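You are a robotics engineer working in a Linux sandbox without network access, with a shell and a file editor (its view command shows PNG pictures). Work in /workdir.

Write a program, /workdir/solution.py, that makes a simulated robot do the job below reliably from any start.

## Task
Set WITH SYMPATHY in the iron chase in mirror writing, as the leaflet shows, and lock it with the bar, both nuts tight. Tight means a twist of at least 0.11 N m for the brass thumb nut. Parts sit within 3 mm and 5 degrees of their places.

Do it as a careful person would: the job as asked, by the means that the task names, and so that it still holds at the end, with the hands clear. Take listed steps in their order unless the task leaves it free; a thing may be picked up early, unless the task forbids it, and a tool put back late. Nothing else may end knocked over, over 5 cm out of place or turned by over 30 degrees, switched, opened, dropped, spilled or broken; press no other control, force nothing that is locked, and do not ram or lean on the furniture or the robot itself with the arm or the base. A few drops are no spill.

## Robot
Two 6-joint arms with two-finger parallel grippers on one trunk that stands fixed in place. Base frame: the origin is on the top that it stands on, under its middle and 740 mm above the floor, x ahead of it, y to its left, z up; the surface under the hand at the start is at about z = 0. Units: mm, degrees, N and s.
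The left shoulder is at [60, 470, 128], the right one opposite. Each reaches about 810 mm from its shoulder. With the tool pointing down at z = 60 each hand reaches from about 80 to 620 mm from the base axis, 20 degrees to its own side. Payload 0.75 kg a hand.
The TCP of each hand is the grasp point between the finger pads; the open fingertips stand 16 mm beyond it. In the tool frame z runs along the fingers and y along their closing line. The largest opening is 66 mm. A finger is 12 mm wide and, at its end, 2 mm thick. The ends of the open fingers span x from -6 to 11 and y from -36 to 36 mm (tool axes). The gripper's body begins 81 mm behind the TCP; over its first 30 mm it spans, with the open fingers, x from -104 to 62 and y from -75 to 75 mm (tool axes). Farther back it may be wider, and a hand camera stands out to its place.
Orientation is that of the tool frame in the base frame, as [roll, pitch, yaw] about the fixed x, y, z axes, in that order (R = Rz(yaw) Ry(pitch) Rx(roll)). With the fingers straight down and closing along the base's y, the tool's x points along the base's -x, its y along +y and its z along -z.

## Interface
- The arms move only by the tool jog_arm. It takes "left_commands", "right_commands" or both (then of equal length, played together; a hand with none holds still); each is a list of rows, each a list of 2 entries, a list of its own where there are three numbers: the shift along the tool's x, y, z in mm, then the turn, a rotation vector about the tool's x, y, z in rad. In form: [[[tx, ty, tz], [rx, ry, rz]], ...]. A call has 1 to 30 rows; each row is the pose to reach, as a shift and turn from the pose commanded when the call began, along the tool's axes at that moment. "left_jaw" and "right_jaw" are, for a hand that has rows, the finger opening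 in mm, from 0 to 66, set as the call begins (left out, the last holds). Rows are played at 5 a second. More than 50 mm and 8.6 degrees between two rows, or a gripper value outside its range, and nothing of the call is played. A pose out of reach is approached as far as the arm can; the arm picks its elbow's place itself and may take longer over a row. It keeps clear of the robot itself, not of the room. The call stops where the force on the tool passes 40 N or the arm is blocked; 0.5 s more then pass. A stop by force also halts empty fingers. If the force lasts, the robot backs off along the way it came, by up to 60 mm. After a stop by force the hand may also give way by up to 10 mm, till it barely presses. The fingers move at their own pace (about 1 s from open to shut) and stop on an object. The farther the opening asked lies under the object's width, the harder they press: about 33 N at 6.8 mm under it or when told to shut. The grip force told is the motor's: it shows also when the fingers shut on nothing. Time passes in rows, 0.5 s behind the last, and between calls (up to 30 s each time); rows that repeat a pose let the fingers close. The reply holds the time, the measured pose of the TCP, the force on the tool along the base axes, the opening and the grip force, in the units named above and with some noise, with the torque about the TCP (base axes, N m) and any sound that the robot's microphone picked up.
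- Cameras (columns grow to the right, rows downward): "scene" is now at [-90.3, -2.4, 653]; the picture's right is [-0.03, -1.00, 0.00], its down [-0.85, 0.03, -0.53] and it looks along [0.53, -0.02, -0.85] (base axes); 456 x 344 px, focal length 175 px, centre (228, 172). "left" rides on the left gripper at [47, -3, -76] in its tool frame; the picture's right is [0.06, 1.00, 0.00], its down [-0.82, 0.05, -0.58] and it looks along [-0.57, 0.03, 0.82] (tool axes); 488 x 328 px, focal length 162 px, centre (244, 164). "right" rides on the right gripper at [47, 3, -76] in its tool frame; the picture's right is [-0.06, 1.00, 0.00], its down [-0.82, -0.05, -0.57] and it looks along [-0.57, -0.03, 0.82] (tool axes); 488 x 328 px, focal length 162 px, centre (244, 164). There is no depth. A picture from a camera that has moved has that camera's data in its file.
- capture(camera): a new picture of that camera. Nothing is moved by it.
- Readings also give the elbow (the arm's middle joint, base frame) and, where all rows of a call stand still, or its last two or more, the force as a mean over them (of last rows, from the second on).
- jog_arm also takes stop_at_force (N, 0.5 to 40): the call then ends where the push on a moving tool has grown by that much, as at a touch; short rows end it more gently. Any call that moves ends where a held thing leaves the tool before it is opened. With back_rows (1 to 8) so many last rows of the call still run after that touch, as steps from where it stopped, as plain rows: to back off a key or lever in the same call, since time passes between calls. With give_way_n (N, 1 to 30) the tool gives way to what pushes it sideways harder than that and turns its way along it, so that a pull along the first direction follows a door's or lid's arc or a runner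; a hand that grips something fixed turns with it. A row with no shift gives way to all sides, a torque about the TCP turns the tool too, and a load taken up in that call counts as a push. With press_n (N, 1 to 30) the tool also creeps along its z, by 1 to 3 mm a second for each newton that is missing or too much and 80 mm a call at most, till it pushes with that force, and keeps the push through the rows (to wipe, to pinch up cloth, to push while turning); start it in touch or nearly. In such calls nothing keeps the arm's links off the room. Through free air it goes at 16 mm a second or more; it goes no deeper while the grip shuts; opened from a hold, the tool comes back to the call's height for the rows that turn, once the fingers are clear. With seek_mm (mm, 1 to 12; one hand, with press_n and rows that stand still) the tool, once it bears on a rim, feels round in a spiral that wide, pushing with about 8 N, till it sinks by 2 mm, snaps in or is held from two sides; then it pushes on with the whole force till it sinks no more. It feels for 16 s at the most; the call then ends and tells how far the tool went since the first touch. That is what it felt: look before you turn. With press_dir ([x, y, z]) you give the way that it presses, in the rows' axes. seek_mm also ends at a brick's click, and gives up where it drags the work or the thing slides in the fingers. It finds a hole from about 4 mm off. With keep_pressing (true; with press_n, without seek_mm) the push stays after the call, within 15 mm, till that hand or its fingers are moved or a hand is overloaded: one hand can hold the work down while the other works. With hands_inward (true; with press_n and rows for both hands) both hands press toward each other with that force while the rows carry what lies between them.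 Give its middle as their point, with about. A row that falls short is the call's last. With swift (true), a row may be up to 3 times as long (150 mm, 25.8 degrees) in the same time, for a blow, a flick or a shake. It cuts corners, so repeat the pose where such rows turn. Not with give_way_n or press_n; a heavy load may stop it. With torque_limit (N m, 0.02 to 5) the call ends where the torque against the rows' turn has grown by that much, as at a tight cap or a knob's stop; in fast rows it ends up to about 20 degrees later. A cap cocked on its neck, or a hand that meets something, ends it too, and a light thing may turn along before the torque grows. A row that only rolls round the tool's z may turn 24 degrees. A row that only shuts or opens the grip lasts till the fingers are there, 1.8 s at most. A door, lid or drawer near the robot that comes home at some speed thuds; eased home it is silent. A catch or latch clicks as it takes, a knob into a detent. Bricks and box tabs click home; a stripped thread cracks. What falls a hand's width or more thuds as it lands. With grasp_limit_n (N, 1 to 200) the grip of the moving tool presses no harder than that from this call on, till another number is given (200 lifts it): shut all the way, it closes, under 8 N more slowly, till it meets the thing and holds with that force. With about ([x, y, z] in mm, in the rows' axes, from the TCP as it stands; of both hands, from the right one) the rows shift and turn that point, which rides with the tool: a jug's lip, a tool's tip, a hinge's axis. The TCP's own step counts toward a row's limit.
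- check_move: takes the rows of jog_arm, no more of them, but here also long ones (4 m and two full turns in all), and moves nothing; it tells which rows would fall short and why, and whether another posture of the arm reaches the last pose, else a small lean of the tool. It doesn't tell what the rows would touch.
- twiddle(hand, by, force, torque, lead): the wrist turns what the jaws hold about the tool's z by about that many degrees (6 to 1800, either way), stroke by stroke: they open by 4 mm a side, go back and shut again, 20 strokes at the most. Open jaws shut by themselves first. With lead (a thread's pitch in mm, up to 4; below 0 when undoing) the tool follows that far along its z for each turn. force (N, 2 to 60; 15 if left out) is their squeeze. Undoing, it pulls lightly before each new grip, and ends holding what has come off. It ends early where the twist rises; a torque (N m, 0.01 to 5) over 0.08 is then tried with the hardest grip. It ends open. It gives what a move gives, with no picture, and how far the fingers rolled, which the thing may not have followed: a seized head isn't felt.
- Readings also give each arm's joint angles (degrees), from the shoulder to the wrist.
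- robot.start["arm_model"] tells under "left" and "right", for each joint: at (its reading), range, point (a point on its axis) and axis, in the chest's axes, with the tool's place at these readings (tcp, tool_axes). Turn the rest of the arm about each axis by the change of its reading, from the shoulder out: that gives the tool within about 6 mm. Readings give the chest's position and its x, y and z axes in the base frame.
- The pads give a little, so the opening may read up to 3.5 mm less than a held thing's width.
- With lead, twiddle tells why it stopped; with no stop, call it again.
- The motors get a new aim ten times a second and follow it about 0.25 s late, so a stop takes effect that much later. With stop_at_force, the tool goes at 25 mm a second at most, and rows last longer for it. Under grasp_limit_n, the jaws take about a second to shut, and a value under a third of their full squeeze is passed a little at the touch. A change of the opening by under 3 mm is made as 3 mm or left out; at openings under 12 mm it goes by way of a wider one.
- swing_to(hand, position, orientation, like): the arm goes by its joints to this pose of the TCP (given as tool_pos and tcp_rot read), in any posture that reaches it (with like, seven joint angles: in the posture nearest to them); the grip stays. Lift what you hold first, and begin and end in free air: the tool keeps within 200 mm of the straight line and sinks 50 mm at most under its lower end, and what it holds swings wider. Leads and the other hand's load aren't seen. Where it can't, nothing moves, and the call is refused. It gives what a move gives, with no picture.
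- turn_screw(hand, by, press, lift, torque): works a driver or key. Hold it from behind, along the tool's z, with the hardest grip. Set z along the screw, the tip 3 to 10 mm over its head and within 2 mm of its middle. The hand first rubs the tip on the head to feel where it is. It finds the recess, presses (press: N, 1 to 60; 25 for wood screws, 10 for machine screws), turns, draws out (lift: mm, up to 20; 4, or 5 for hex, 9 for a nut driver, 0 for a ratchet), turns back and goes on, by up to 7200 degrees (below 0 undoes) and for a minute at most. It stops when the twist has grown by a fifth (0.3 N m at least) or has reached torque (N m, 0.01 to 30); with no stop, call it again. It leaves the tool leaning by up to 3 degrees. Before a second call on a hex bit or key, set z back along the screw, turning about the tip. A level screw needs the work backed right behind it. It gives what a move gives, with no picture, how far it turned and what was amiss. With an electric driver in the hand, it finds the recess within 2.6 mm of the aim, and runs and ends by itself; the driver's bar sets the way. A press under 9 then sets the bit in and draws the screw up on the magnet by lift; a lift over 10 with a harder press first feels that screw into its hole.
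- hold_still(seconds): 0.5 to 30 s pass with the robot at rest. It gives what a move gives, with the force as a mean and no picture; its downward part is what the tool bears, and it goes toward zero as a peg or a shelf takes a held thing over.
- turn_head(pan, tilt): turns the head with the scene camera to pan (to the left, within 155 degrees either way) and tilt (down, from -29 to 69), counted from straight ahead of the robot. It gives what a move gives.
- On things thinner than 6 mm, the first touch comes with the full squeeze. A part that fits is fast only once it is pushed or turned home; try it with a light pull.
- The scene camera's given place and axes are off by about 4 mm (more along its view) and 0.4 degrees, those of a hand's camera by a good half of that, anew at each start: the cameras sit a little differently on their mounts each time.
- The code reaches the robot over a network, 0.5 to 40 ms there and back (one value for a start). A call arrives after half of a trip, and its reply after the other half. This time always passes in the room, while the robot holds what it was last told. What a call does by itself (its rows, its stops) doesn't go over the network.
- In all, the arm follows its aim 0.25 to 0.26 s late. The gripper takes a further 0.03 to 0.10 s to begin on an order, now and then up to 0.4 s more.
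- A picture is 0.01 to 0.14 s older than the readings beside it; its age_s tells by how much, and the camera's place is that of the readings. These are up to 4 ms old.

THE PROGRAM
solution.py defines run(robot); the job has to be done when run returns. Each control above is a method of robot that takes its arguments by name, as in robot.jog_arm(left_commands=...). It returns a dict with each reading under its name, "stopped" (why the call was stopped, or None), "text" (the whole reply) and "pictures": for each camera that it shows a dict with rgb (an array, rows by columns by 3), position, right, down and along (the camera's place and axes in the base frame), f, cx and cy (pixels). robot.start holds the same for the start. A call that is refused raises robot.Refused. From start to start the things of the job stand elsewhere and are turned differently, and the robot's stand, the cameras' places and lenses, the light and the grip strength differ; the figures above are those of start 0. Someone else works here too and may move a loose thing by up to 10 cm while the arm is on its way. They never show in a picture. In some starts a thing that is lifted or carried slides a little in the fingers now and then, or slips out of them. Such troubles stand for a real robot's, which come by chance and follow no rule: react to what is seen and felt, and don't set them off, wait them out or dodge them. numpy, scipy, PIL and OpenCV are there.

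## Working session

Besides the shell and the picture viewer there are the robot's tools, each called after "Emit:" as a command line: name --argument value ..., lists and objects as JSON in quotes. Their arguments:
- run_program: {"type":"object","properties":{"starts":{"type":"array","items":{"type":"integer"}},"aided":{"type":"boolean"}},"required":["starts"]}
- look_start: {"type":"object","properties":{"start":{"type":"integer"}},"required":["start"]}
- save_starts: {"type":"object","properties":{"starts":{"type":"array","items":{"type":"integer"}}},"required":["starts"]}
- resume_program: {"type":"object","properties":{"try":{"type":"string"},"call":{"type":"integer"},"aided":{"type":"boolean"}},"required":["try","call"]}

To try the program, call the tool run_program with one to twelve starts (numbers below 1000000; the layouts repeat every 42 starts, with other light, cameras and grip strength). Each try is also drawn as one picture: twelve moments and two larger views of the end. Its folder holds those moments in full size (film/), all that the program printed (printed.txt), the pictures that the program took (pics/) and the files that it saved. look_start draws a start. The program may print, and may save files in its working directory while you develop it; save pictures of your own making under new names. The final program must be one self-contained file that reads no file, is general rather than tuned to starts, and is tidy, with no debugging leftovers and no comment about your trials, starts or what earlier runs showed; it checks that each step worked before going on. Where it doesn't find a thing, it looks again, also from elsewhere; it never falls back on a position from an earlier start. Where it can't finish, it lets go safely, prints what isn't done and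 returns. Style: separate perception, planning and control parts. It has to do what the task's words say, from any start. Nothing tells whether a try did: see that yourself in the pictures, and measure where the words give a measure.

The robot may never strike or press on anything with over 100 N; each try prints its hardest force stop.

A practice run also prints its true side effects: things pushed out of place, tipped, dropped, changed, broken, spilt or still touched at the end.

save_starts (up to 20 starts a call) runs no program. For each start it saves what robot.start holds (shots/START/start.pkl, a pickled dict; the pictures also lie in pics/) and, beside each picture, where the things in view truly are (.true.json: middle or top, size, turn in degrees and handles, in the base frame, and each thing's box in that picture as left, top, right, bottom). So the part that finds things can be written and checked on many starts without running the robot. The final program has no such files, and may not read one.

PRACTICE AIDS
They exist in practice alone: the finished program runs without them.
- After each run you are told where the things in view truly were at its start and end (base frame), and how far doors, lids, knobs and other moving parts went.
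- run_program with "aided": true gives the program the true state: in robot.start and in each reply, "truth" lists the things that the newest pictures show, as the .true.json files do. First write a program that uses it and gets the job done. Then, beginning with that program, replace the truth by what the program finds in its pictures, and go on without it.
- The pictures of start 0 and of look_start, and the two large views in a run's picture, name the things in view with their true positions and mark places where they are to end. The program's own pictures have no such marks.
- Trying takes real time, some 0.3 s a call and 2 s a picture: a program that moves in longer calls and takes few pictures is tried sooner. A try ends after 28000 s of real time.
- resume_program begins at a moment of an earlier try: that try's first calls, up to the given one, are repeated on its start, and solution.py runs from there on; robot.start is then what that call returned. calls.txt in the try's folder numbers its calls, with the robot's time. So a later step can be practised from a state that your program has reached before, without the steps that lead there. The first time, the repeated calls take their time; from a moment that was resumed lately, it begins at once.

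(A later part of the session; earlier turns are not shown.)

```bash
cd /workdir; cat src/50* src/60*
```

```text
# ======================================================================================================
# Planning
# ======================================================================================================

class Chain:
    """An arm's nominal kinematics: waist, shoulder, elbow, forearm roll, wrist pitch and wrist roll."""

    WAIST_ROOM = np.array([-76.5, 65]) * DEG

    def __init__(self, model, chest):
        points = np.array(model['point']) + chest
        tool = pose(np.array(model['tool_axes']).T, np.array(model['tcp']) + chest)
        self.shoulder = points[1]
        self.lengths = np.linalg.norm(np.diff([points[1], points[3], points[5], tool[:3, 3]], axis=0), axis=1)
        self.start = pose(Rotation.from_matrix(tool[:3, :3]).as_matrix(), tool[:3, 3])
        self.limits = np.delete(model['range'], 2, axis=0).T * DEG
        self.limits[:, 1:3] += (self.solve(self.start) - np.delete(model['at'], 2) * DEG)[1:3]
        self.limits[:, 0] = np.sort(np.sign(self.shoulder[1]) * self.WAIST_ROOM)

    def links(self, joints):
        """The tool's pose, and each joint's axis and pivot."""
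        waist = rz(joints[0])
        upper = waist @ ry(joints[1])
        fore = upper @ ry(joints[2])
        wrist = fore @ rz(joints[3]) @ ry(joints[4])
        elbow = self.shoulder + self.lengths[0] * upper[:, 2]
        centre = elbow + self.lengths[1] * fore[:, 2]
        return (pose(wrist @ rz(joints[5]), centre + self.lengths[2] * wrist[:, 2]),
                np.array([UP, waist[:, 1], waist[:, 1], fore[:, 2], wrist[:, 1], wrist[:, 2]]),
                np.array([self.shoulder, self.shoulder, elbow, centre, centre, centre]))

    def forward(self, joints):
        return self.links(joints)[0]

    def solve(self, tools):
        """The postures for one or many tool poses; not a number where a pose is out of reach."""
        upper, fore, hand = self.lengths
        x, y, z = np.moveaxis(tools[..., :3, 3] - hand * tools[..., :3, 2] - self.shoulder, -1, 0)
        bend = (x * x + y * y + z * z - upper ** 2 - fore ** 2) / (2 * upper * fore)
        waist, elbow = np.arctan2(y, x), np.arccos(np.where(np.abs(bend) > 1, np.nan, bend))
        shoulder = np.arctan2(np.hypot(x, y), z) - np.arctan2(fore * np.sin(elbow), upper + fore * bend)
        first, second, third = np.moveaxis(tools[..., :3, :3], -2, 0)
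        for_waist, for_pitch = waist[..., None], (shoulder + elbow)[..., None]
        ahead = np.cos(for_waist) * first + np.sin(for_waist) * second
        aside = np.cos(for_waist) * second - np.sin(for_waist) * first
        under = np.cos(for_pitch) * ahead - np.sin(for_pitch) * third
        along = np.sin(for_pitch) * ahead + np.cos(for_pitch) * third
        return np.stack([waist, shoulder, elbow, np.arctan2(aside[..., 2], under[..., 2]),
                         np.arccos(np.clip(along[..., 2], -1, 1)), np.arctan2(along[..., 1], -along[..., 0])], -1)

    def slack(self, joints):
        """How far postures are from the joints' limits, a stretched elbow and a straight wrist."""
        low = np.maximum(self.limits[0], np.array([-120, -180, 12, -100, 12, -180]) * DEG)
        high = np.minimum(self.limits[1], np.array([120, 180, 180, 100, 180, 180]) * DEG)
        return np.nan_to_num(np.minimum(joints - low, high - joints).min(-1), nan=-np.pi)


SAFE_HEIGHT = 60.0
PUSH_OPENING, NUT_OPENING = 56, 35
NEVER = np.inf
STANCES = [np.eye(3)] + [turned(angle) for turned in (ry, rx) for angle in (np.pi / 2, -np.pi / 2)] + [rx(np.pi)]
NUT_HOLD = pose(ry(np.pi), (3.3, 0, NUT_HALF[2] - 15 + TIP[2]))
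Pick = collections.namedtuple('Pick', 'cost arm grasp opening')
Move = collections.namedtuple('Move', 'cost part pick target rest')


class Grasp(collections.namedtuple('Grasp', 'hold width cost roll', defaults=[0.0])):
    """The tool's pose on a part. Fingers that come in rolled aside turn the part to themselves as they shut."""

    @property
    def entry(self):
        return self.hold @ pose(rx(self.roll), TIP) @ shift(*-TIP) if self.roll else self.hold


def grasp_at(tip, closing, approach, width, cost):
    return Grasp(pose(np.c_[np.cross(closing, approach), closing, approach], tip) @ shift(*-TIP), width, cost)


def shallow_grasps(shape, axis, top, depth, pitches):
    """Grasps from above whose fingertips reach just so deep, as the chase's walls allow no more."""
    return [grasp_at((top - depth + 5 * abs(np.sin(pitch))) * UP, sign * np.eye(3)[axis],
                     turn(pitch * np.eye(3)[axis]) @ -UP, 2 * shape.half[axis], (pitch / (25 * DEG)) ** 2)
            for pitch in np.array(pitches) * DEG for sign in (-1, 1)]


def slid(grasps, distances):
    return [Grasp(shift(y=distance) @ grasp.hold, grasp.width, grasp.cost + abs(distance) / 20)
            for distance in distances for grasp in grasps]


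@functools.lru_cache
def setting_grasps(shape):
    """The grasps in which a part can be put in its place."""
    if shape is NUT:
        return [Grasp(yaw @ NUT_HOLD, 2 * NUT_HALF[0], 0) for yaw in symmetries(NUT)]
    if shape is BAR:
        return shallow_grasps(shape, 0, shape.half[2], 9, (0, -12, 12, -24, 24))
    if shape is STRIP:
        return slid(shallow_grasps(shape, 0, shape.half[2], 6, (0, -12, 12, -24, 24)), (0, -22, 22))
    return shallow_grasps(shape, 1, shape.half[2] - GLYPH_HEIGHT, 6.3, (0, -10, 10, -20, 20, -30, 30))


@functools.lru_cache
def carrying_grasps(shape):
    """Grasps through a part's middle from all round it."""
    if shape is NUT:
        closings, tip = [(rz(yaw)[:, 0], 2 * NUT_HALF[0], 0) for yaw in np.arange(0, 180, 30) * DEG], 3 * UP
    else:
        axes = (0, 2) if shape in (STRIP, BAR) else (0, 1, 2)
        closings, tip = [(np.eye(3)[axis], 2 * shape.half[axis], axis == 2) for axis in axes], -UP
    grasps = [grasp_at(tip, sign * closing, turn(angle * closing) @ (np.eye(3)[0] if closing[2] else -UP), width, cost)
              for closing, width, cost in closings for sign in (-1, 1) for angle in np.arange(0, 360, 10) * DEG]
    return slid(grasps, (0, -35, 35, -70, 70)) if shape is STRIP else grasps


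@functools.lru_cache
def awkward_grasps(shape):
    """Grasps for a part that is hemmed in: nearer to its outside, off its middle or with the hand leaning away."""
    grasps = []
    for hold, width, cost, _ in carrying_grasps(shape):
        spare = max((shape.half / (np.abs(hold[:3, 2]) + 1e-6)).min() - 6, 0)
        grasps += [Grasp(hold @ shift(aside, 0, -back * spare), width, cost + 2 * back + abs(roll + aside) / 5, roll * DEG)
                   for back in (0, 1) for aside, roll in ((0, 0), (-4, 0), (4, 0), (0, -10), (0, 10), (0, -18), (0, 18))]
    return grasps


def backed_off(tools, height=SAFE_HEIGHT + 18):
    """The poses from which the tool comes in along its fingers, and from which its camera sees the goal."""
    tips = tools[..., 2, 3] + tools[..., 2, :3] @ TIP
    result = np.array(tools)
    result[..., :3, 3] -= tools[..., :3, 2] * 48
    result[..., 2, 3] += np.maximum(height - tips + 48 * tools[..., 2, 2], 0)
    return result


class Planner:
    """Chooses grasps, resting places, ways and viewpoints that the arms reach and that touch nothing."""

    def __init__(self, bench, arms, base):
        self.bench, self.arms, self.base = bench, arms, base
        self.failures = []
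        self.fixtures = [MAT_SOLID, LEAFLET_SOLID, (base @ shift(z=300), np.array([50, 50, 300]))]
        self.fixtures += [(shift(47, y, MAT_TOP + 4), np.array([3.5, 3.5, 4])) for y in (-152, 152)]
        for arm in arms:
            foot = base @ shift(*arm.chain.shoulder[:2])
            self.fixtures += [(foot @ pose(rz(yaw * DEG)), np.array([101, 42, 16])) for yaw in (0, 45, 90, 135)]
            self.fixtures += [(foot @ pose(rz(yaw * DEG)), np.array([58, 45, 160])) for yaw in (0, 60, 120)]

    def obstacles(self, *but):
        return self.fixtures + [solid for part in self.bench.parts if part not in but for solid in part.solids()]

    def strain(self, arm, tools):
        """What it costs an arm to work at these poses; infinite where it can't."""
        joints = arm.solve(tools)
        slack = np.minimum(arm.chain.slack(joints), arm.chain.slack(arm.solve(backed_off(tools))))
        tilt = np.arccos(np.clip(-tools[..., 2, 2], -1, 1))
        wrist = tools[..., :2, 3] - 130 * tools[..., :2, 2]
        crowding = sum(np.exp((160 - np.linalg.norm(wrist - column[:2, 3], axis=-1)) / 30)
                       for column in (self.base, arm.calibration.shoulder))
        cost = 3 * np.exp(-np.maximum(slack, 0) / (7 * DEG)) + (tilt / (30 * DEG)) ** 2 + np.minimum(crowding, 5)
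        cost = cost + (np.maximum(65 * DEG - np.nan_to_num(joints[..., 2]), 0) / (25 * DEG)) ** 2
        for failed_arm, failed in self.failures:
            if failed_arm is arm:
                apart = np.linalg.norm((tools - failed)[..., :3, :] * (40, 40, 40, 1), axis=(-2, -1))
                cost = cost + 3 * np.exp(-(apart / 25) ** 2)
        return np.where((slack > 2 * DEG) & (tilt < 52 * DEG), cost, NEVER)

    def _arc(self, arm, start, end, points):
        """Postures from one to another, lifted where the hand or its load would sink on the way."""
        postures = np.linspace(start, end, 2 + int(np.abs(end - start)[:5].max() / (6 * DEG) + abs(end - start)[5] / (20 * DEG)))
        tools = np.array([arm.tool_at(joints) for joints in postures])
        lowest = (tools[:, 2, :3] @ points[:, :3].T).min(1) + tools[:, 2, 3]
        tools[1:-1, 2, 3] += np.maximum(min(SAFE_HEIGHT + 15, max(lowest[0], lowest[-1], SAFE_HEIGHT)) - lowest[1:-1], 0)
        return list(arm.solve(tools[1:]))

    def route(self, arm, start, goal, load=None, carried=None, before=(), after=(), room=4.0):
        """A free way from a posture to a tool pose, or None; the robot is asked about the whole trip."""
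        points = hand_points(66) if load is None else np.vstack([hand_points(50), load])
        solids, end = self.obstacles(carried), arm.solve(goal)
        ends = [arm.tool_at(start), goal]
        raised = [shift(z=max(150 - tool[2, 3], 0)) @ tool for tool in ends]
        central = [shift(x=np.clip(-10 - tool[0, 3], -110, 130)) @ tool for tool in raised]
        for vias in ([], raised, central, central[:1], central[1:]):
            stops = [start] + [arm.solve(tool) for tool in vias] + [end]
            if arm.chain.slack(np.array(stops[1:])).min() <= 0:
                continue
            path = [joints for a, b in zip(stops, stops[1:]) for joints in self._arc(arm, a, b, points)]
            if (arm.chain.slack(np.array(path)).min() > -4 * DEG
                    and all(clearance(arm.tool_at(joints), points, solids) > room for joints in path[:-1])
                    and arm.permits([*before, *path, *after])):
                return path
        return None

    def _pick(self, part, arm, grasp, cost):
        """The pick with the widest opening that leaves the fingers room, or None."""
        tool, solids = part.frame @ grasp.entry, self.obstacles(part)
        shut = clearance(tool, hand_points(round(grasp.width)), solids)
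        for spare in (14, 9, 6) if shut > 1 else ():
            room = min(shut, clearance(tool, hand_points(round(grasp.width + spare)), solids))
            if room > (1 if spare == 6 else min(shut - 0.5, 2.5)):
                return Pick(cost + 3 * np.exp(-room / 1.5) + (14 - spare) / 10, arm, grasp, round(grasp.width + spare))
        return None

    def _picks(self, part, grasps, extra=None):
        tools, picks = part.frame @ np.array([grasp.entry for grasp in grasps]), []
        for arm in self.arms:
            costs = self.strain(arm, tools) + [grasp.cost for grasp in grasps] + (extra[arm] if extra else 0)
            picks += [self._pick(part, arm, grasps[index], costs[index]) for index in np.nonzero(costs < NEVER)[0]]
        return sorted(filter(None, picks), key=lambda pick: pick.cost)

    def _workable(self, move):
        arm, hold = move.pick.arm, move.pick.grasp.hold
        take, leave = move.part.frame @ move.pick.grasp.entry, move.target @ hold
        above, load = arm.solve(backed_off(take)), load_points(move.part.shape, inverse(hold))
        there = self.route(arm, arm.joints, backed_off(take), after=[arm.solve(take)])
        return there is not None and self.route(arm, above, shift(z=55) @ leave, load, move.part, there,
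                                                [arm.solve(leave)]) is not None

    def _setting_costs(self, shape, goals):
        """For each arm and setting grasp, the cheapest of the goals and its cost."""
        grasps = setting_grasps(shape)
        tools = np.array(goals)[:, None] @ np.array([grasp.hold for grasp in grasps])
        free = np.array([[clearance(tool, hand_points(40), self.fixtures) > 2 for tool in row] for row in tools])
        costs = {arm: np.where(free, self.strain(arm, tools), NEVER) for arm in self.arms}
        return grasps, {arm: cost.min(0) for arm, cost in costs.items()}, {arm: cost.argmin(0) for arm, cost in costs.items()}

    def direct(self, part, goals):
        """A move that takes a part straight to one of its goals, or None."""
        grasps, costs, best = self._setting_costs(part.shape, goals)
        for pick in self._picks(part, grasps, costs)[:8]:
            index = next(index for index, grasp in enumerate(grasps) if grasp is pick.grasp)
            move = Move(pick.cost, part, pick, goals[best[pick.arm][index]], None)
            if self._workable(move):
                return move
        return None

    def _free_spots(self, part):
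        """Places on the mat with room round them, and a cost for how crowded each is."""
        spots = lattice(np.arange(-115.0, 116, 23), np.arange(-375.0, 376, 25), [MAT_TOP + 6])
        room = (MAT_HALF + 25 - np.abs(spots[:, :2])).min(1)
        for frame, half in self.obstacles(part)[1:]:
            room = np.minimum(room, np.linalg.norm(np.maximum(np.abs(apply(inverse(frame), spots)) - half, 0), axis=1))
        return spots[room > 26] * (1, 1, 0), 4 * np.exp((26 - room[room > 26]) / 14)

    @staticmethod
    def _releases(shape, pick, stance):
        """The ways to hold a part on or nearly on a face so that it settles there, each with a cost."""
        closing, approach = pick.grasp.hold[:3, 1:3].T
        if abs(stance[2] @ closing) < 0.1:
            footing = 7 if shape is NUT else np.abs(np.cross(stance[2], closing)) @ shape.half
            steadiness = max(np.arctan2(footing, np.abs(stance[2]) @ shape.half) / DEG - 15, 0) * (footing < 30)
            tilts = [tilt * closing for tilt in (0, -10, 10, -20, 20) if abs(tilt) <= steadiness]
        else:
            tilts = np.array([(0, -45, 0), (0, 45, 0)] if shape is BAR else [])
        for tilt in tilts:
            rotation = stance @ turn(tilt * DEG)
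            release = pose(rotation, np.abs(rotation[2]) @ shape.half * UP)
            if shape is NUT and stance[2, 2] > 0.9:
                release[2, 3] -= 5.8 * np.sin(lean(release))
            if rotation[2] @ approach < -np.cos(46 * DEG):
                yield tilt @ tilt / 14 ** 2, release

    def _restings(self, part, picks, goals=None):
        """Moves that lay a part down elsewhere, the best first: upright, and where it can then be set."""
        spots, crowding = self._free_spots(part)
        yaws = np.arange(0, 360, 30) * DEG
        places = np.array([pose(rz(yaw), spot + MAT_TOP * UP) for spot in spots for yaw in yaws])
        ways = np.linalg.norm(places[:, :3, 3] - part.centre, axis=1)
        worth = np.repeat(crowding, len(yaws)) + ways / 400 + 2 * (ways < 30)
        if goals:
            grasps, costs, _ = self._setting_costs(part.shape, goals)
            tools = places[:, None] @ shift(z=part.shape.half[2]) @ np.array([grasp.hold for grasp in grasps])
            onward = [self.strain(arm, tools) + costs[arm] + [grasp.cost for grasp in grasps] for arm in self.arms]
            worth += np.minimum(np.min(onward, (0, 2)), 15)
            worth += np.linalg.norm(places[:, :3, 3] - goals[0][:3, 3], axis=1) / 400
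        solids, load = self.obstacles(part), load_points(part.shape, np.eye(4))

        def has_room(move):
            hand = hand_points(round(move.pick.grasp.width + 10))
            return (clearance(move.target @ move.pick.grasp.hold, hand, solids) > 1.5
                    and clearance(shift(z=3) @ move.target, load, solids[1:]) > 8)

        for stance in STANCES[:1] if part.shape in (STRIP, BAR) else STANCES:
            moves, rest = [], pose(stance, np.abs(stance[2]) @ part.shape.half * UP)
            for pick in picks:
                for cost, release in self._releases(part.shape, pick, stance):
                    total = pick.cost + cost + worth + self.strain(pick.arm, places @ release @ pick.grasp.hold)
                    moves += [Move(total[index], part, pick, places[index] @ release, places[index] @ rest)
                              for index in np.argsort(total)[:12 + 400 // len(picks)] if total[index] < NEVER]
            yield from itertools.islice(filter(has_room, sorted(moves, key=lambda move: move.cost)[:600]), 12)

    def relay(self, part, goals=None):
        """A move that takes a part to a better place on the mat, or None."""
        for grasps in (carrying_grasps, awkward_grasps):
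            picks = self._picks(part, grasps(part.shape))[:120]
            move = next(filter(self._workable, self._restings(part, picks, goals)), None) if picks else None
            if move:
                return move
        return None

    def unload(self, arm):
        """A move that lays down what a hand holds, or None."""
        hold, load = inverse(arm.held), load_points(arm.load.shape, arm.held)
        moves = self._restings(arm.load, [Pick(0, arm, Grasp(hold, arm.opening + 1, 0), 0)])
        return next((move for move in moves
                     if self.route(arm, arm.joints, shift(z=55) @ move.target @ hold, load, arm.load)), None)

    def make_room(self, part):
        """A move that takes away a loose neighbour of a part that can't be gripped."""
        points = load_points(part.shape, np.eye(4))
        gaps = {other: clearance(shift(z=50) @ part.frame, points, [(shift(z=50) @ frame, half) for frame, half in other.solids()])
                for other in self.bench.parts if other is not part and not other.set and other.shape is not CHASE}
        near = sorted((other for other in gaps if gaps[other] < 20), key=gaps.get)
        return next(filter(None, map(self.relay, near[:3])), None)

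    def next_move(self, parts, goals):
        """The next move toward having one of the parts at a goal: straight there, by way of the mat, or of a neighbour."""
        for plan in (lambda part: self.direct(part, goals), lambda part: self.relay(part, goals), self.make_room):
            moves = list(filter(None, map(plan, parts)))
            if moves:
                return min(moves, key=lambda move: move.cost)
        return None

    def push(self, slot):
        """The arm and the tool pose at which open fingers just touch a strip that lies in its place."""
        tools, tips = [], hand_points(PUSH_OPENING)[:, :3]
        for tilt in np.array([-10, 0, 10, 20]) * DEG:
            tool = pose(tool_down(0, tilt), (0, 0, 6 - STRIP_HALF[2])) @ shift(*-TIP)
            low = apply(tool, tips)[apply(tool, tips)[:, 2] < STRIP_HALF[2] + 1]
            tools.append(self.bench.chase.frame @ slot.frame @ shift(-low[:, 0].max() - STRIP_HALF[0] - ROUNDING) @ tool)
        return self.easiest(tools)

    def easiest(self, tools):
        """The arm and the one of these tool poses that suit each other best."""
        choices = [(cost + arm.parked + np.abs(arm.solve(tool) - arm.joints)[5] / 3, arm, tool)
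                   for arm in self.arms for cost, tool in zip(self.strain(arm, np.array(tools)), tools) if cost < NEVER]
        return min(choices, key=lambda choice: choice[0])[1:] if choices else None

    def viewpoints(self, points, normals, count, heights, tilts, pitch, seen=(), arms=None):
        """Picks arms and tool poses whose pictures together show these bits of surface best."""
        reach = 1.3 * max(heights)
        axes = [np.arange(low - reach, high + reach, pitch) for low, high in zip(points.min(0)[:2], points.max(0)[:2])]
        places = lattice(*axes, heights)
        places = places[(places[:, 0] > -230) & (places[:, 0] < 140)]
        rotations = [tool_down(yaw, tilt) for yaw in np.arange(0, 360, 30) * DEG for tilt in np.array(tilts) * DEG]
        tools = np.tile(np.array([pose(rotation) for rotation in rotations]), (len(places), 1, 1))
        tools[:, :3, 3] = np.repeat(places, len(rotations), axis=0)
        arms = arms or self.arms
        strains = np.array([self.strain(arm, tools) + 0.5 * arm.parked for arm in arms])
        usable = np.nonzero(strains.min(0) < 6)[0]
        usable = RANDOM.permutation(usable)[:int(1.2e6 / len(points))]
        tools, strain, takers = tools[usable], strains.min(0)[usable], strains.argmin(0)[usable]

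        def shown(cameras):
            sight = np.float32(points)[None] - np.float32(cameras[:, None, :3, 3])
            distance = np.linalg.norm(sight, axis=-1)
            x, y, z = np.moveaxis(sight @ np.float32(cameras[:, :3, :3]), -1, 0)
            free = (np.abs(x) < 1.3 * z) & (np.abs(y) < 0.9 * z) & ((y < -0.3 * z) | (np.abs(x) < 0.22 * z + 0.25 * np.maximum(y, 0)))
            facing = np.maximum(-(sight * np.float32(normals)).sum(-1) / distance, 0)
            return free * (facing * 150 / np.maximum(distance, 130)) ** 2

        showing = shown(tools @ np.array([arm.calibration.mount for arm in arms])[takers])
        need = np.exp(-1.5 * shown(np.array([view.frame for view in seen])).sum(0)) if seen else np.ones(len(points))
        showing, chosen, solids = 1 - np.exp(-1.5 * showing), [], self.obstacles()
        for _ in range(count):
            merit = showing @ np.float32(need) * np.exp(-strain / 12)
            for index in np.argsort(-merit)[:40]:
                arm, strain[index] = arms[takers[index]], NEVER
                if clearance(tools[index], hand_points(66), solids) > 12 and self.route(arm, arm.joints, tools[index]):
                    chosen.append((arm, tools[index]))
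                    need = need * (1 - showing[index])
                    break
        return chosen
```

```bash
cd /workdir; cat src/70*; sed -n 1,235p src/80*
```

```text
# ======================================================================================================
# Control
# ======================================================================================================

LEVERS = np.array([25.0, 25.0, 55.0])


class Trouble(Exception):
    """A step didn't go as planned."""


class Arm:
    """Moves one arm to true poses, allowing for its calibration and its joints' sag and friction."""

    def __init__(self, robot, name, base):
        self.robot, self.name = robot, name
        start, picture = robot.start, robot.start['pictures'][name]
        self.chain = Chain(start['arm_model'][name], start['chest position'])
        self.joints, self.opening = self.chain.solve(self.chain.start), start[name + '_opening']
        self.calibration = Calibration(self.chain, base, inverse(self.chain.start) @ reported_pose(picture),
                                       (picture['f'], picture['cx'], picture['cy']), self.joints)
        self.aim = self.joints.copy()
        self.bias = np.zeros(6)
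        self.anchor = np.eye(4)
        self.reply = start
        self.in_step = self.parked = False
        self.load = self.held = None

    def tool_at(self, joints):
        return self.anchor @ self.calibration.tool(joints)

    def tool(self):
        return self.tool_at(self.joints)

    def solve(self, tool):
        return self.calibration.joints(inverse(self.anchor) @ tool)

    def _read(self, reply):
        rotation = Rotation.from_euler('xyz', reply[self.name + '_tcp_rot'], degrees=True).as_matrix()
        joints = self.chain.solve(pose(rotation, reply[self.name + '_tool_pos']))
        self.joints = self.joints if np.isnan(joints).any() else joints
        self.opening, self.reply = reply[self.name + '_opening'], reply

    def _lag(self, joints, direction):
        """Where the joints come to rest, counted from their aim, after moving in these directions."""
        load = np.sin(joints[1])
        sag = np.array([0, 0.6 + 0.65 * load, 0.52, 0, -0.04, 0])
        friction = np.array([0.13, 0.44 + 0.47 * load, 0.38, 0.13, 0.19, 0.18])
        return (sag - direction * friction) * DEG + self.bias

    def resume_aim(self):
        """After a stop the commanded pose isn't known; this sets it anew where the arm stands."""
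        aim = self.joints - self._lag(self.joints, 0)
        frame = self.chain.forward(aim)
        angles = Rotation.from_matrix(frame[:3, :3]).as_euler('xyz', degrees=True)
        try:
            self._read(self.robot.swing_to(hand=self.name, position=frame[:3, 3].tolist(), orientation=angles.tolist(),
                                           like=self.reply[self.name + '_joint angles']))
            self.aim, self.in_step = aim, True
        except self.robot.Refused:
            pass

    def _rows(self, aims):
        """The rows for these aims; their turns run on past half a circle."""
        origin, rows, last = inverse(self.chain.forward(self.aim)), [], np.zeros(3)
        for aim in aims:
            step = origin @ self.chain.forward(aim)
            vector = turn_vector(step[:3, :3])
            last = min(vector, vector - 2 * np.pi * unit(vector), key=lambda choice: np.linalg.norm(choice - last))
            rows.append([step[:3, 3].tolist(), last.tolist()])
        return {self.name + '_commands': rows}

    def permits(self, path):
        """Asks the robot whether the hand stays well clear of its own arm on a path that folds that arm."""
        path = np.array(path)
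        if (path[:, 2] + 0.35 * path[:, 4]).max() < 138 * DEG:
            return True
        some = path[np.unique(np.linspace(0, len(path) - 1, 29).round().astype(int))] + np.array([0, 0, 1.2, 0, 0, 0]) * DEG
        try:
            return "the robot's body" not in self.robot.check_move(**self._rows(some))['text']
        except self.robot.Refused:
            return True

    def play(self, aims, **options):
        """Plays a list of joint aims as rows."""
        for first in range(0, len(aims), 30):
            batch = aims[first:first + 30]
            try:
                self._read(self.robot.jog_arm(**self._rows(batch), **options))
            except self.robot.Refused as refusal:
                raise Trouble(f'a move of the {self.name} arm was refused: {refusal}')
            self.aim = batch[-1]
            if self.reply['stopped'] or 'out of reach' in self.reply['text']:
                self.aim, self.in_step = self.joints, False
                raise Trouble(f"the {self.name} arm was stopped: {self.reply['stopped'] or 'out of reach'}")

    def follow(self, path, step=70.0, free=True, rest=0, **options):
        """Goes through the postures of a path, at most step mm a row, starting and ending gently."""
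        corners = [self.joints] + list(path)
        dense = np.vstack([np.linspace(a, b, 10, endpoint=False) for a, b in zip(corners, corners[1:])] + [corners[-1]])
        frames = [self.chain.forward(joints) for joints in dense]
        gaps = np.array([difference(b, a) for a, b in zip(frames, frames[1:])])
        lengths = np.maximum(np.linalg.norm(gaps[:, :3], axis=1), 230 * np.linalg.norm(gaps[:, 3:], axis=1))
        along = np.r_[0, np.cumsum(lengths + 1e-6)]
        count = int(np.ceil(along[-1] / step + 0.8))
        speeds = np.minimum(1, np.minimum(np.arange(1, count + 1) * 0.6, np.arange(count, 0, -1) * 0.4))
        marks = np.cumsum(speeds) / speeds.sum() * along[-1]
        postures = np.array([np.interp(marks, along, column) for column in dense.T]).T
        direction, aims = np.zeros(6), []
        for before, after in zip([self.joints] + list(postures), postures):
            direction = np.clip(direction + (after - before) / (0.08 * DEG), -1, 1)
            aims.append(after - self._lag(after, direction))
        self.play(aims + aims[-1:] * rest, swift=step > 22, **options)
        if free:
            moved = np.abs(direction) > 0.9
            self.bias += 0.3 * moved * np.clip(self.joints - postures[-1], -0.5 * DEG, 0.5 * DEG)

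    def line(self, target):
        """The postures along the straight way from the tool's pose to a target."""
        start = self.tool()
        gap = difference(target, start)
        count = 1 + int(max(np.linalg.norm(gap[:3]) / 15, np.linalg.norm(gap[3:]) / (8 * DEG)))
        path = [self.solve(nudged(start, gap * i / count)) for i in range(1, count + 1)]
        if self.chain.slack(np.array(path)).min() < -6 * DEG:
            raise Trouble(f'the {self.name} arm cannot reach that far')
        return path

    def reach(self, target, step=20.0, **options):
        self.follow(self.line(target), step, **options)

    def creep(self, target, step=5.0):
        """A slow straight move that may end in touch with something."""
        self.reach(target, step, free=False, stop_at_force=22)

    def miss(self, target, give=0.0, joints=None):
        """How far the tool is from a pose; heights within give count as right."""
        gap = difference(target, self.tool_at(self.joints if joints is None else joints))
        return max(np.hypot(np.linalg.norm(gap[:2]), max(abs(gap[2]) - give, 0)), np.linalg.norm(gap[3:] * LEVERS))

    def _correction(self, target, tolerance, give):
        """A posture near enough to a pose, if it can be by moving the wrist alone, whose joints are the finest."""
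        tool, weights = self.tool(), np.r_[1, 1, 1 / (1 + give / tolerance), LEVERS]
        slopes = np.array([difference(self.tool_at(self.joints + step), tool) * weights for step in np.eye(6) * 1e-4]) / 1e-4
        for coarse in ([], [0], [2], [1], [0, 2], [0, 1], [0, 1, 2]):
            goal, used = self.joints.copy(), coarse + [3, 4, 5]
            goal[used] += np.linalg.lstsq(slopes[used].T, difference(target, tool) * weights, rcond=None)[0]
            if self.miss(target, 0.8 * give, goal) < 0.7 * tolerance:
                break
        return goal

    def settle(self, target, tolerance, give=0.5, tries=6):
        """Closes in on a near pose: joints that are well off are made to slip, the others to creep."""
        for _ in range(tries):
            if self.miss(target, give) < tolerance:
                break
            goal = self._correction(target, tolerance, give)
            push = np.clip((goal - self.joints) / (0.1 * DEG), -1, 1)
            kick, rest = goal - self._lag(goal, push), goal - self._lag(goal, 0)
            before = self.joints  #dev
            self.play([(self.aim + kick) / 2, kick, kick, (kick + rest) / 2, rest, rest])
            self.bias += 0.3 * (np.abs(push) == 1) * np.clip(self.joints - goal, -0.3 * DEG, 0.3 * DEG)
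            rep(self, f'      settle {(goal - before) / DEG} {(self.joints - before) / DEG}', target)  #dev
        return self.miss(target, give)

    def set_jaw(self, width):
        """Moves the fingers while the joints are aimed so that they neither press nor slip."""
        if not self.in_step:
            self.resume_aim()
        rest = self.joints - self._lag(self.joints, 0)
        self.play([(self.aim + rest) / 2, rest])
        self.play([rest] * 2, **{self.name + '_jaw': float(np.clip(width, 0, 66))})

    def roll_range(self):
        """How far the wrist can roll each way where it stands."""
        ends = []
        for limit in (-165 * DEG, 165 * DEG):
            paths = [np.linspace(self.joints, np.r_[self.joints[:5], angle], 20)
                     for angle in np.linspace(limit, self.joints[5], 10)]
            ends.append(next(filter(self.permits, paths), paths[-1])[-1, 5])
        return ends

    def twist(self):
        """The torque on the wrist's roll in N m, from how far that joint trails its aim, less its friction."""
        return 0.145 * ((self.aim[5] - self.joints[5]) / DEG - 0.4)

    def look(self):
        """Takes a hand picture; where the mat places it, that also corrects the tool's pose nearby."""
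        picture = self.robot.capture(camera=self.name)['pictures'][self.name]
        view = self.calibration.locate(picture, self.opening, self.load is None)
        self.joints = view.joints
        self.anchor = view.frame @ inverse(self.calibration.tool(view.joints) @ self.calibration.mount)
        if self.load:
            self.load.frame = self.tool() @ self.held
        self.robot.note('view', hand=self.name, frame=view.frame, lens=view.lens, located=view.located, kind=KIND[0], mount=self.calibration.mount, opening=self.opening)  #dev
        return view


class Scout:
    """Moves the hands about and keeps the bench's parts up to date from their pictures."""

    LOW, HIGH = np.array([-225.0, -480.0]), np.array([205.0, 480.0])

    def __init__(self, robot):
        base = inverse(self._find_mat(robot))
        self.bench = Bench()
        self.arms = [Arm(robot, name, base) for name in ('left', 'right')]
        self.planner = Planner(self.bench, self.arms, base)

    @staticmethod
    def _find_mat(robot):
        mat = find_mat(robot.start['pictures']['scene'])
        for pan, tilt in itertools.product((0, 25, -25), (58, 45)):
            if mat is None:
                robot.turn_head(pan=pan, tilt=tilt)
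                mat = find_mat(robot.capture(camera='scene')['pictures']['scene'])
        if mat is None:
            raise Trouble('the mat was not found')
        return mat

    def _go(self, arm, goal, **options):
        if not arm.in_step:
            arm.resume_aim()
        if np.linalg.norm(goal[:3, 3] - arm.tool()[:3, 3]) > 150:
            arm.anchor = np.eye(4)
        load = load_points(arm.load.shape, arm.held) if arm.load else None
        path = (self.planner.route(arm, arm.joints, goal, load, arm.load)
                or self.planner.route(arm, arm.joints, goal, load, arm.load, room=0.1))
        if path is None:
            raise Trouble(f'no free way for the {arm.name} arm')
        arm.parked = False
        arm.follow(path, 50 if arm.load else 70, rest=1, **options)

    def park(self, arm):
        if not arm.parked:
            self._go(arm, arm.calibration.shoulder @ pose(tool_down(0), (250, 0, 90)))
            arm.parked = True

    def travel(self, arm, goal, jaw=None):
        """Takes a hand to a pose through free air, with the other arm out of the way."""
        for other in self.arms:
            if other is not arm:
                self.park(other)
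        self._go(arm, goal, **({} if jaw is None else {arm.name + '_jaw': jaw}))

    def back_off(self, arm):
        """Draws a hand out of the parts: an empty one along its fingers, a loaded one straight up."""
        if not arm.in_step:
            arm.resume_aim()
        tool = arm.tool()
        if arm.load:
            rise = SAFE_HEIGHT - 12 - apply(tool @ arm.held, arm.load.shape.corners)[:, 2].min()
            if rise > 0:
                arm.reach(shift(z=min(rise, 15)) @ tool, 8, free=False)
                arm.follow(arm.line(shift(z=rise) @ tool) + [arm.solve(backed_off(tool))], 20, free=False)
        elif apply(tool, TIP)[2] < SAFE_HEIGHT:
            arm.reach(tool @ shift(z=-12), 7)
            arm.reach(backed_off(tool), rest=1)

    def observe(self, stations):
        """The views from these arms and tool poses."""
        views = []
        for arm in sorted(self.arms, key=lambda arm: arm.parked):
            goals = [tool for taker, tool in stations if taker is arm]
            while goals:
                goals.sort(key=lambda tool: -np.abs((arm.solve(tool) - arm.joints) * (3, 3, 3, 1, 1, 0.8)).max())
                try:
                    self.travel(arm, goals.pop(), 66)
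                    views.append(arm.look())
                    say('  view', arm.name, arm.tool()[:3, 3], views[-1].located, len(arm.calibration.sightings), difference(arm.tool(), arm.calibration.tool(arm.joints)) * DD)  #dev
                except Trouble as trouble:
                    say('  view failed', trouble)  #dev
                    self.back_off(arm)
        return views

    def calibrate(self):
        """Lets each arm learn its errors from the mat, starting at a corner, where no grid line can be mistaken."""
        views = []
        for arm, side in zip(self.arms, (1, -1)):
            for x, y, yaw, tilt in ((-20, 310, 45, 0), (30, 400, -60, -12), (-60, 330, -20, 12), (60, 270, 80, 0)):
                choices = [pose(tool_down(side * (yaw + more) * DEG, tilt * DEG), (x, side * y, 135)) for more in (0, -30, 30, -60)]
                views += self.observe([(arm, tool) for tool in choices if self.planner.strain(arm, tool) < NEVER][:1])
        return views

    def survey(self, low, high, views=()):
        """Looks over the table between two corners, forgets the loose parts that are gone and adds new ones."""
        low, high = np.maximum(low, self.LOW), np.minimum(high, self.HIGH)
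        points = lattice(*[np.linspace(a, b, int((b - a) / 35) + 2) for a, b in zip(low, high)], [20.0])
        count = 3 + int(np.prod(high - low) / 26000)
        stations = self.planner.viewpoints(points, UP, count, (120,), (-15, 0, 15, 30), 25 + count * 1.5, views)
        views = list(views) + self.observe(stations)
        if len(views) > count:
            views = [arm.calibration.locate(view.picture, view.opening, False)
                     for arm in self.arms for view in views if view.calibration is arm.calibration]
        for part in [part for part in self.bench.parts if not part.set and part.shape is not CHASE]:
            if (part.centre[:2] > low).all() and (part.centre[:2] < high).all():
                chosen = views_of(views, part.corners, 7)
                if not chosen or self.bench.fit(part, chosen).match < 0.5:
                    self.bench.parts.remove(part)
        self.bench.discover(views, low, high)
        for part in [part for part in self.bench.parts if not part.sure and not part.studies]:
            self.study(part)
        say('bench', *['\n    ' + desc(part) for part in self.bench.parts])  #dev

    def take_stock(self):
        """Calibrates the arms and finds the parts; it looks again while the chase is missing."""
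        views = self.calibrate()
        for _ in range(3):
            self.survey(self.LOW, self.HIGH, views)
            if self.bench.of(CHASE):
                return
            views = []
        raise Trouble('the chase was not found')

    def study(self, part):
        """Looks at a part from several sides and reads it anew; drops it from the bench if nothing is there."""
        faces = np.vstack([np.eye(3), -np.eye(3)])
        normals = faces @ part.frame[:3, :3].T
        shown = normals[:, 2] > -0.5
        points = apply(part.frame, faces * part.shape.half)
        stations = self.planner.viewpoints(points[shown], normals[shown], 3, (80, 110), (-15, 0, 15, 30, 45), 25, part.views)
        views = part.views[-5:] + self.observe(stations)
        say('study', desc(part))  #dev
        self.bench.parts.remove(part)
        found = [self.bench.refit(Part(part.shape, part.frame), views)]
        if part.shape.name in BLOCKS:
            found = [self.bench.best_block(views, found[0].frame, part.shape.half), self.bench.find_block(views, part.centre)]
        else:
            found.append(self.bench.find_other(part.shape, views, part.centre, np.arctan2(-part.frame[0, 1], part.frame[1, 1])))
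        best = max(filter(None, found), key=lambda other: other.gain, default=None)
        say('   ->', *[other and desc(other) for other in found])  #dev
        if best and best.match > 0.42 and self.bench.has_room(best):
            best.studies = part.studies + 1
            self.bench.parts.append(best)

    def search(self, shape, place):
        """Looks for a missing part in ever wider circles."""
        say('search', shape.name, place)  #dev
        count = len(self.bench.parts)
        for radius in (45, 135, 1000):
            radius += shape.half.max() - 15
            self.survey(place[:2] - radius, place[:2] + radius)
            if len(self.bench.parts) > count:
                return

    def lose(self, part, place):
        self.bench.parts.remove(part)
        self.search(part.shape, place)

    def confirm(self, part, view, read):
        """Checks in a close view that a part is still where it was, and that a block is the one it was taken for."""
        moved = self.bench.track(part, view)
        say('    pick', moved, desc(self.bench.last))  #dev
        if moved is None:
            self.lose(part, part.centre)
        if moved is None or moved > 4:
            raise Trouble(f'the {part.shape.name} was not where it had been seen')
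        if read and not self.bench.read_again(part):
            raise Trouble(f'the {part.shape.name} had been misread')
        if read and not part.sure and part.studies < 2:
            self.study(part)
            raise Trouble(f'the {part.shape.name} could not be read')

    def find_again(self, part, view, expected):
        """Measures a part that has just been put down or pushed."""
        part.frame = expected
        self.bench.refit(part, [view])
        say('    rest', desc(part), difference(part.frame, expected) * DD)  #dev
        if part.match < 0.55:
            count = len(self.bench.parts)
            self.study(part)
            if len(self.bench.parts) < count:
                self.search(part.shape, expected[:3, 3])
        elif part.shape.name in BLOCKS and not part.sure:
            self.bench.read_again(part)

    def check_chase(self, view):
        """Measures the chase in a view; False if it isn't where it was."""
        chase, solids = self.bench.chase, self.bench.around(self.bench.chase)
        fits = [fit_edges(Part(CHASE, chase.frame), [view], solids, reaches, (give, give, 1e-3, 1e-5, 1e-5, give / 120))
                for give, reaches in ((0.15, (2, 1.5)), (2, (4, 2.5, 1.5)), (5, (12, 7, 4, 2.5, 1.5)))]
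        best = fits[np.argmax([found.gain - doubt for found, doubt in zip(fits, (0, 5, 10))])]
        say('    chase', view.located, fits.index(best), *[f'{f.gain:.0f}' for f in fits], f'm{best.match:.2f}', best.centre[:2], f'{heading(best.frame) / DEG:.2f}')  #dev
        if best.match > 0.4:
            self.bench.move(chase, best.frame)
        return best.match > 0.4

    def view_chase(self, seen):
        """Adds views of the inside of the chase to those seen; it is searched for if they don't show it."""
        for _ in range(3):
            points = apply(self.bench.chase.frame, lattice((-45, -10, 15, 45), (-75, -25, 25, 75), [15]))
            views = self.observe(self.planner.viewpoints(points, UP, 3, (90, 120), (-15, 0, 15, 30), 30, seen))
            if sum(map(self.check_chase, views)) > len(views) / 2:
                return seen + views
            self.find_chase()
        raise Trouble('the chase was not found again')

    def find_chase(self):
        """Finds the chase after it has been moved, with what is set in it."""
        old = self.bench.chase
        filling = [part for part in self.bench.parts if part.set]
        self.bench.parts = [part for part in self.bench.parts if part not in filling + [old]]
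        self.survey(old.centre[:2] - 220, old.centre[:2] + 220)
        new = (self.bench.of(CHASE) or [old])[0]
        self.bench.parts = [part for part in self.bench.parts if not within(part, new)] + filling + [old]
        self.bench.move(old, new.frame)


class Setter:
    """Picks the parts and sets them in the chase."""

    def __init__(self, scout):
        self.scout, self.bench, self.planner = scout, scout.bench, scout.planner
        self.filled, self.started, self.in_doubt = [None] * len(SLOTS), {}, False

    def offset(self, part, index):
        """A part's shift and turn from its place, in the chase's axes."""
        frame = inverse(self.bench.chase.frame) @ part.frame
        steps = [difference(frame @ turned, SLOTS[index].frame) for turned in symmetries(part.shape)]
        return min(steps, key=lambda step: abs(step[5])) * (1, 1, 1, 1, 1, part.shape is not NUT)

    def strays(self, part, index):
        """The least and the most that a part's corners are off their places, along the chase's axes."""
        step, corners = self.offset(part, index), part.shape.corners @ SLOTS[index].frame[:3, :3].T
        shifts = step[:3] + corners @ turn(step[3:]).T - corners
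        return shifts.min(0), shifts.max(0)

    def is_placed(self, part, index):
        """Whether a part lies so near its place that what follows will bring it home."""
        (low, high), (least, most) = self.strays(part, index), {
            NUT: ((-3, -3, -3), (3, 3, 9)), BAR: ((-2.5, -2.5, -4), (2.5, 2.5, 3)),
```

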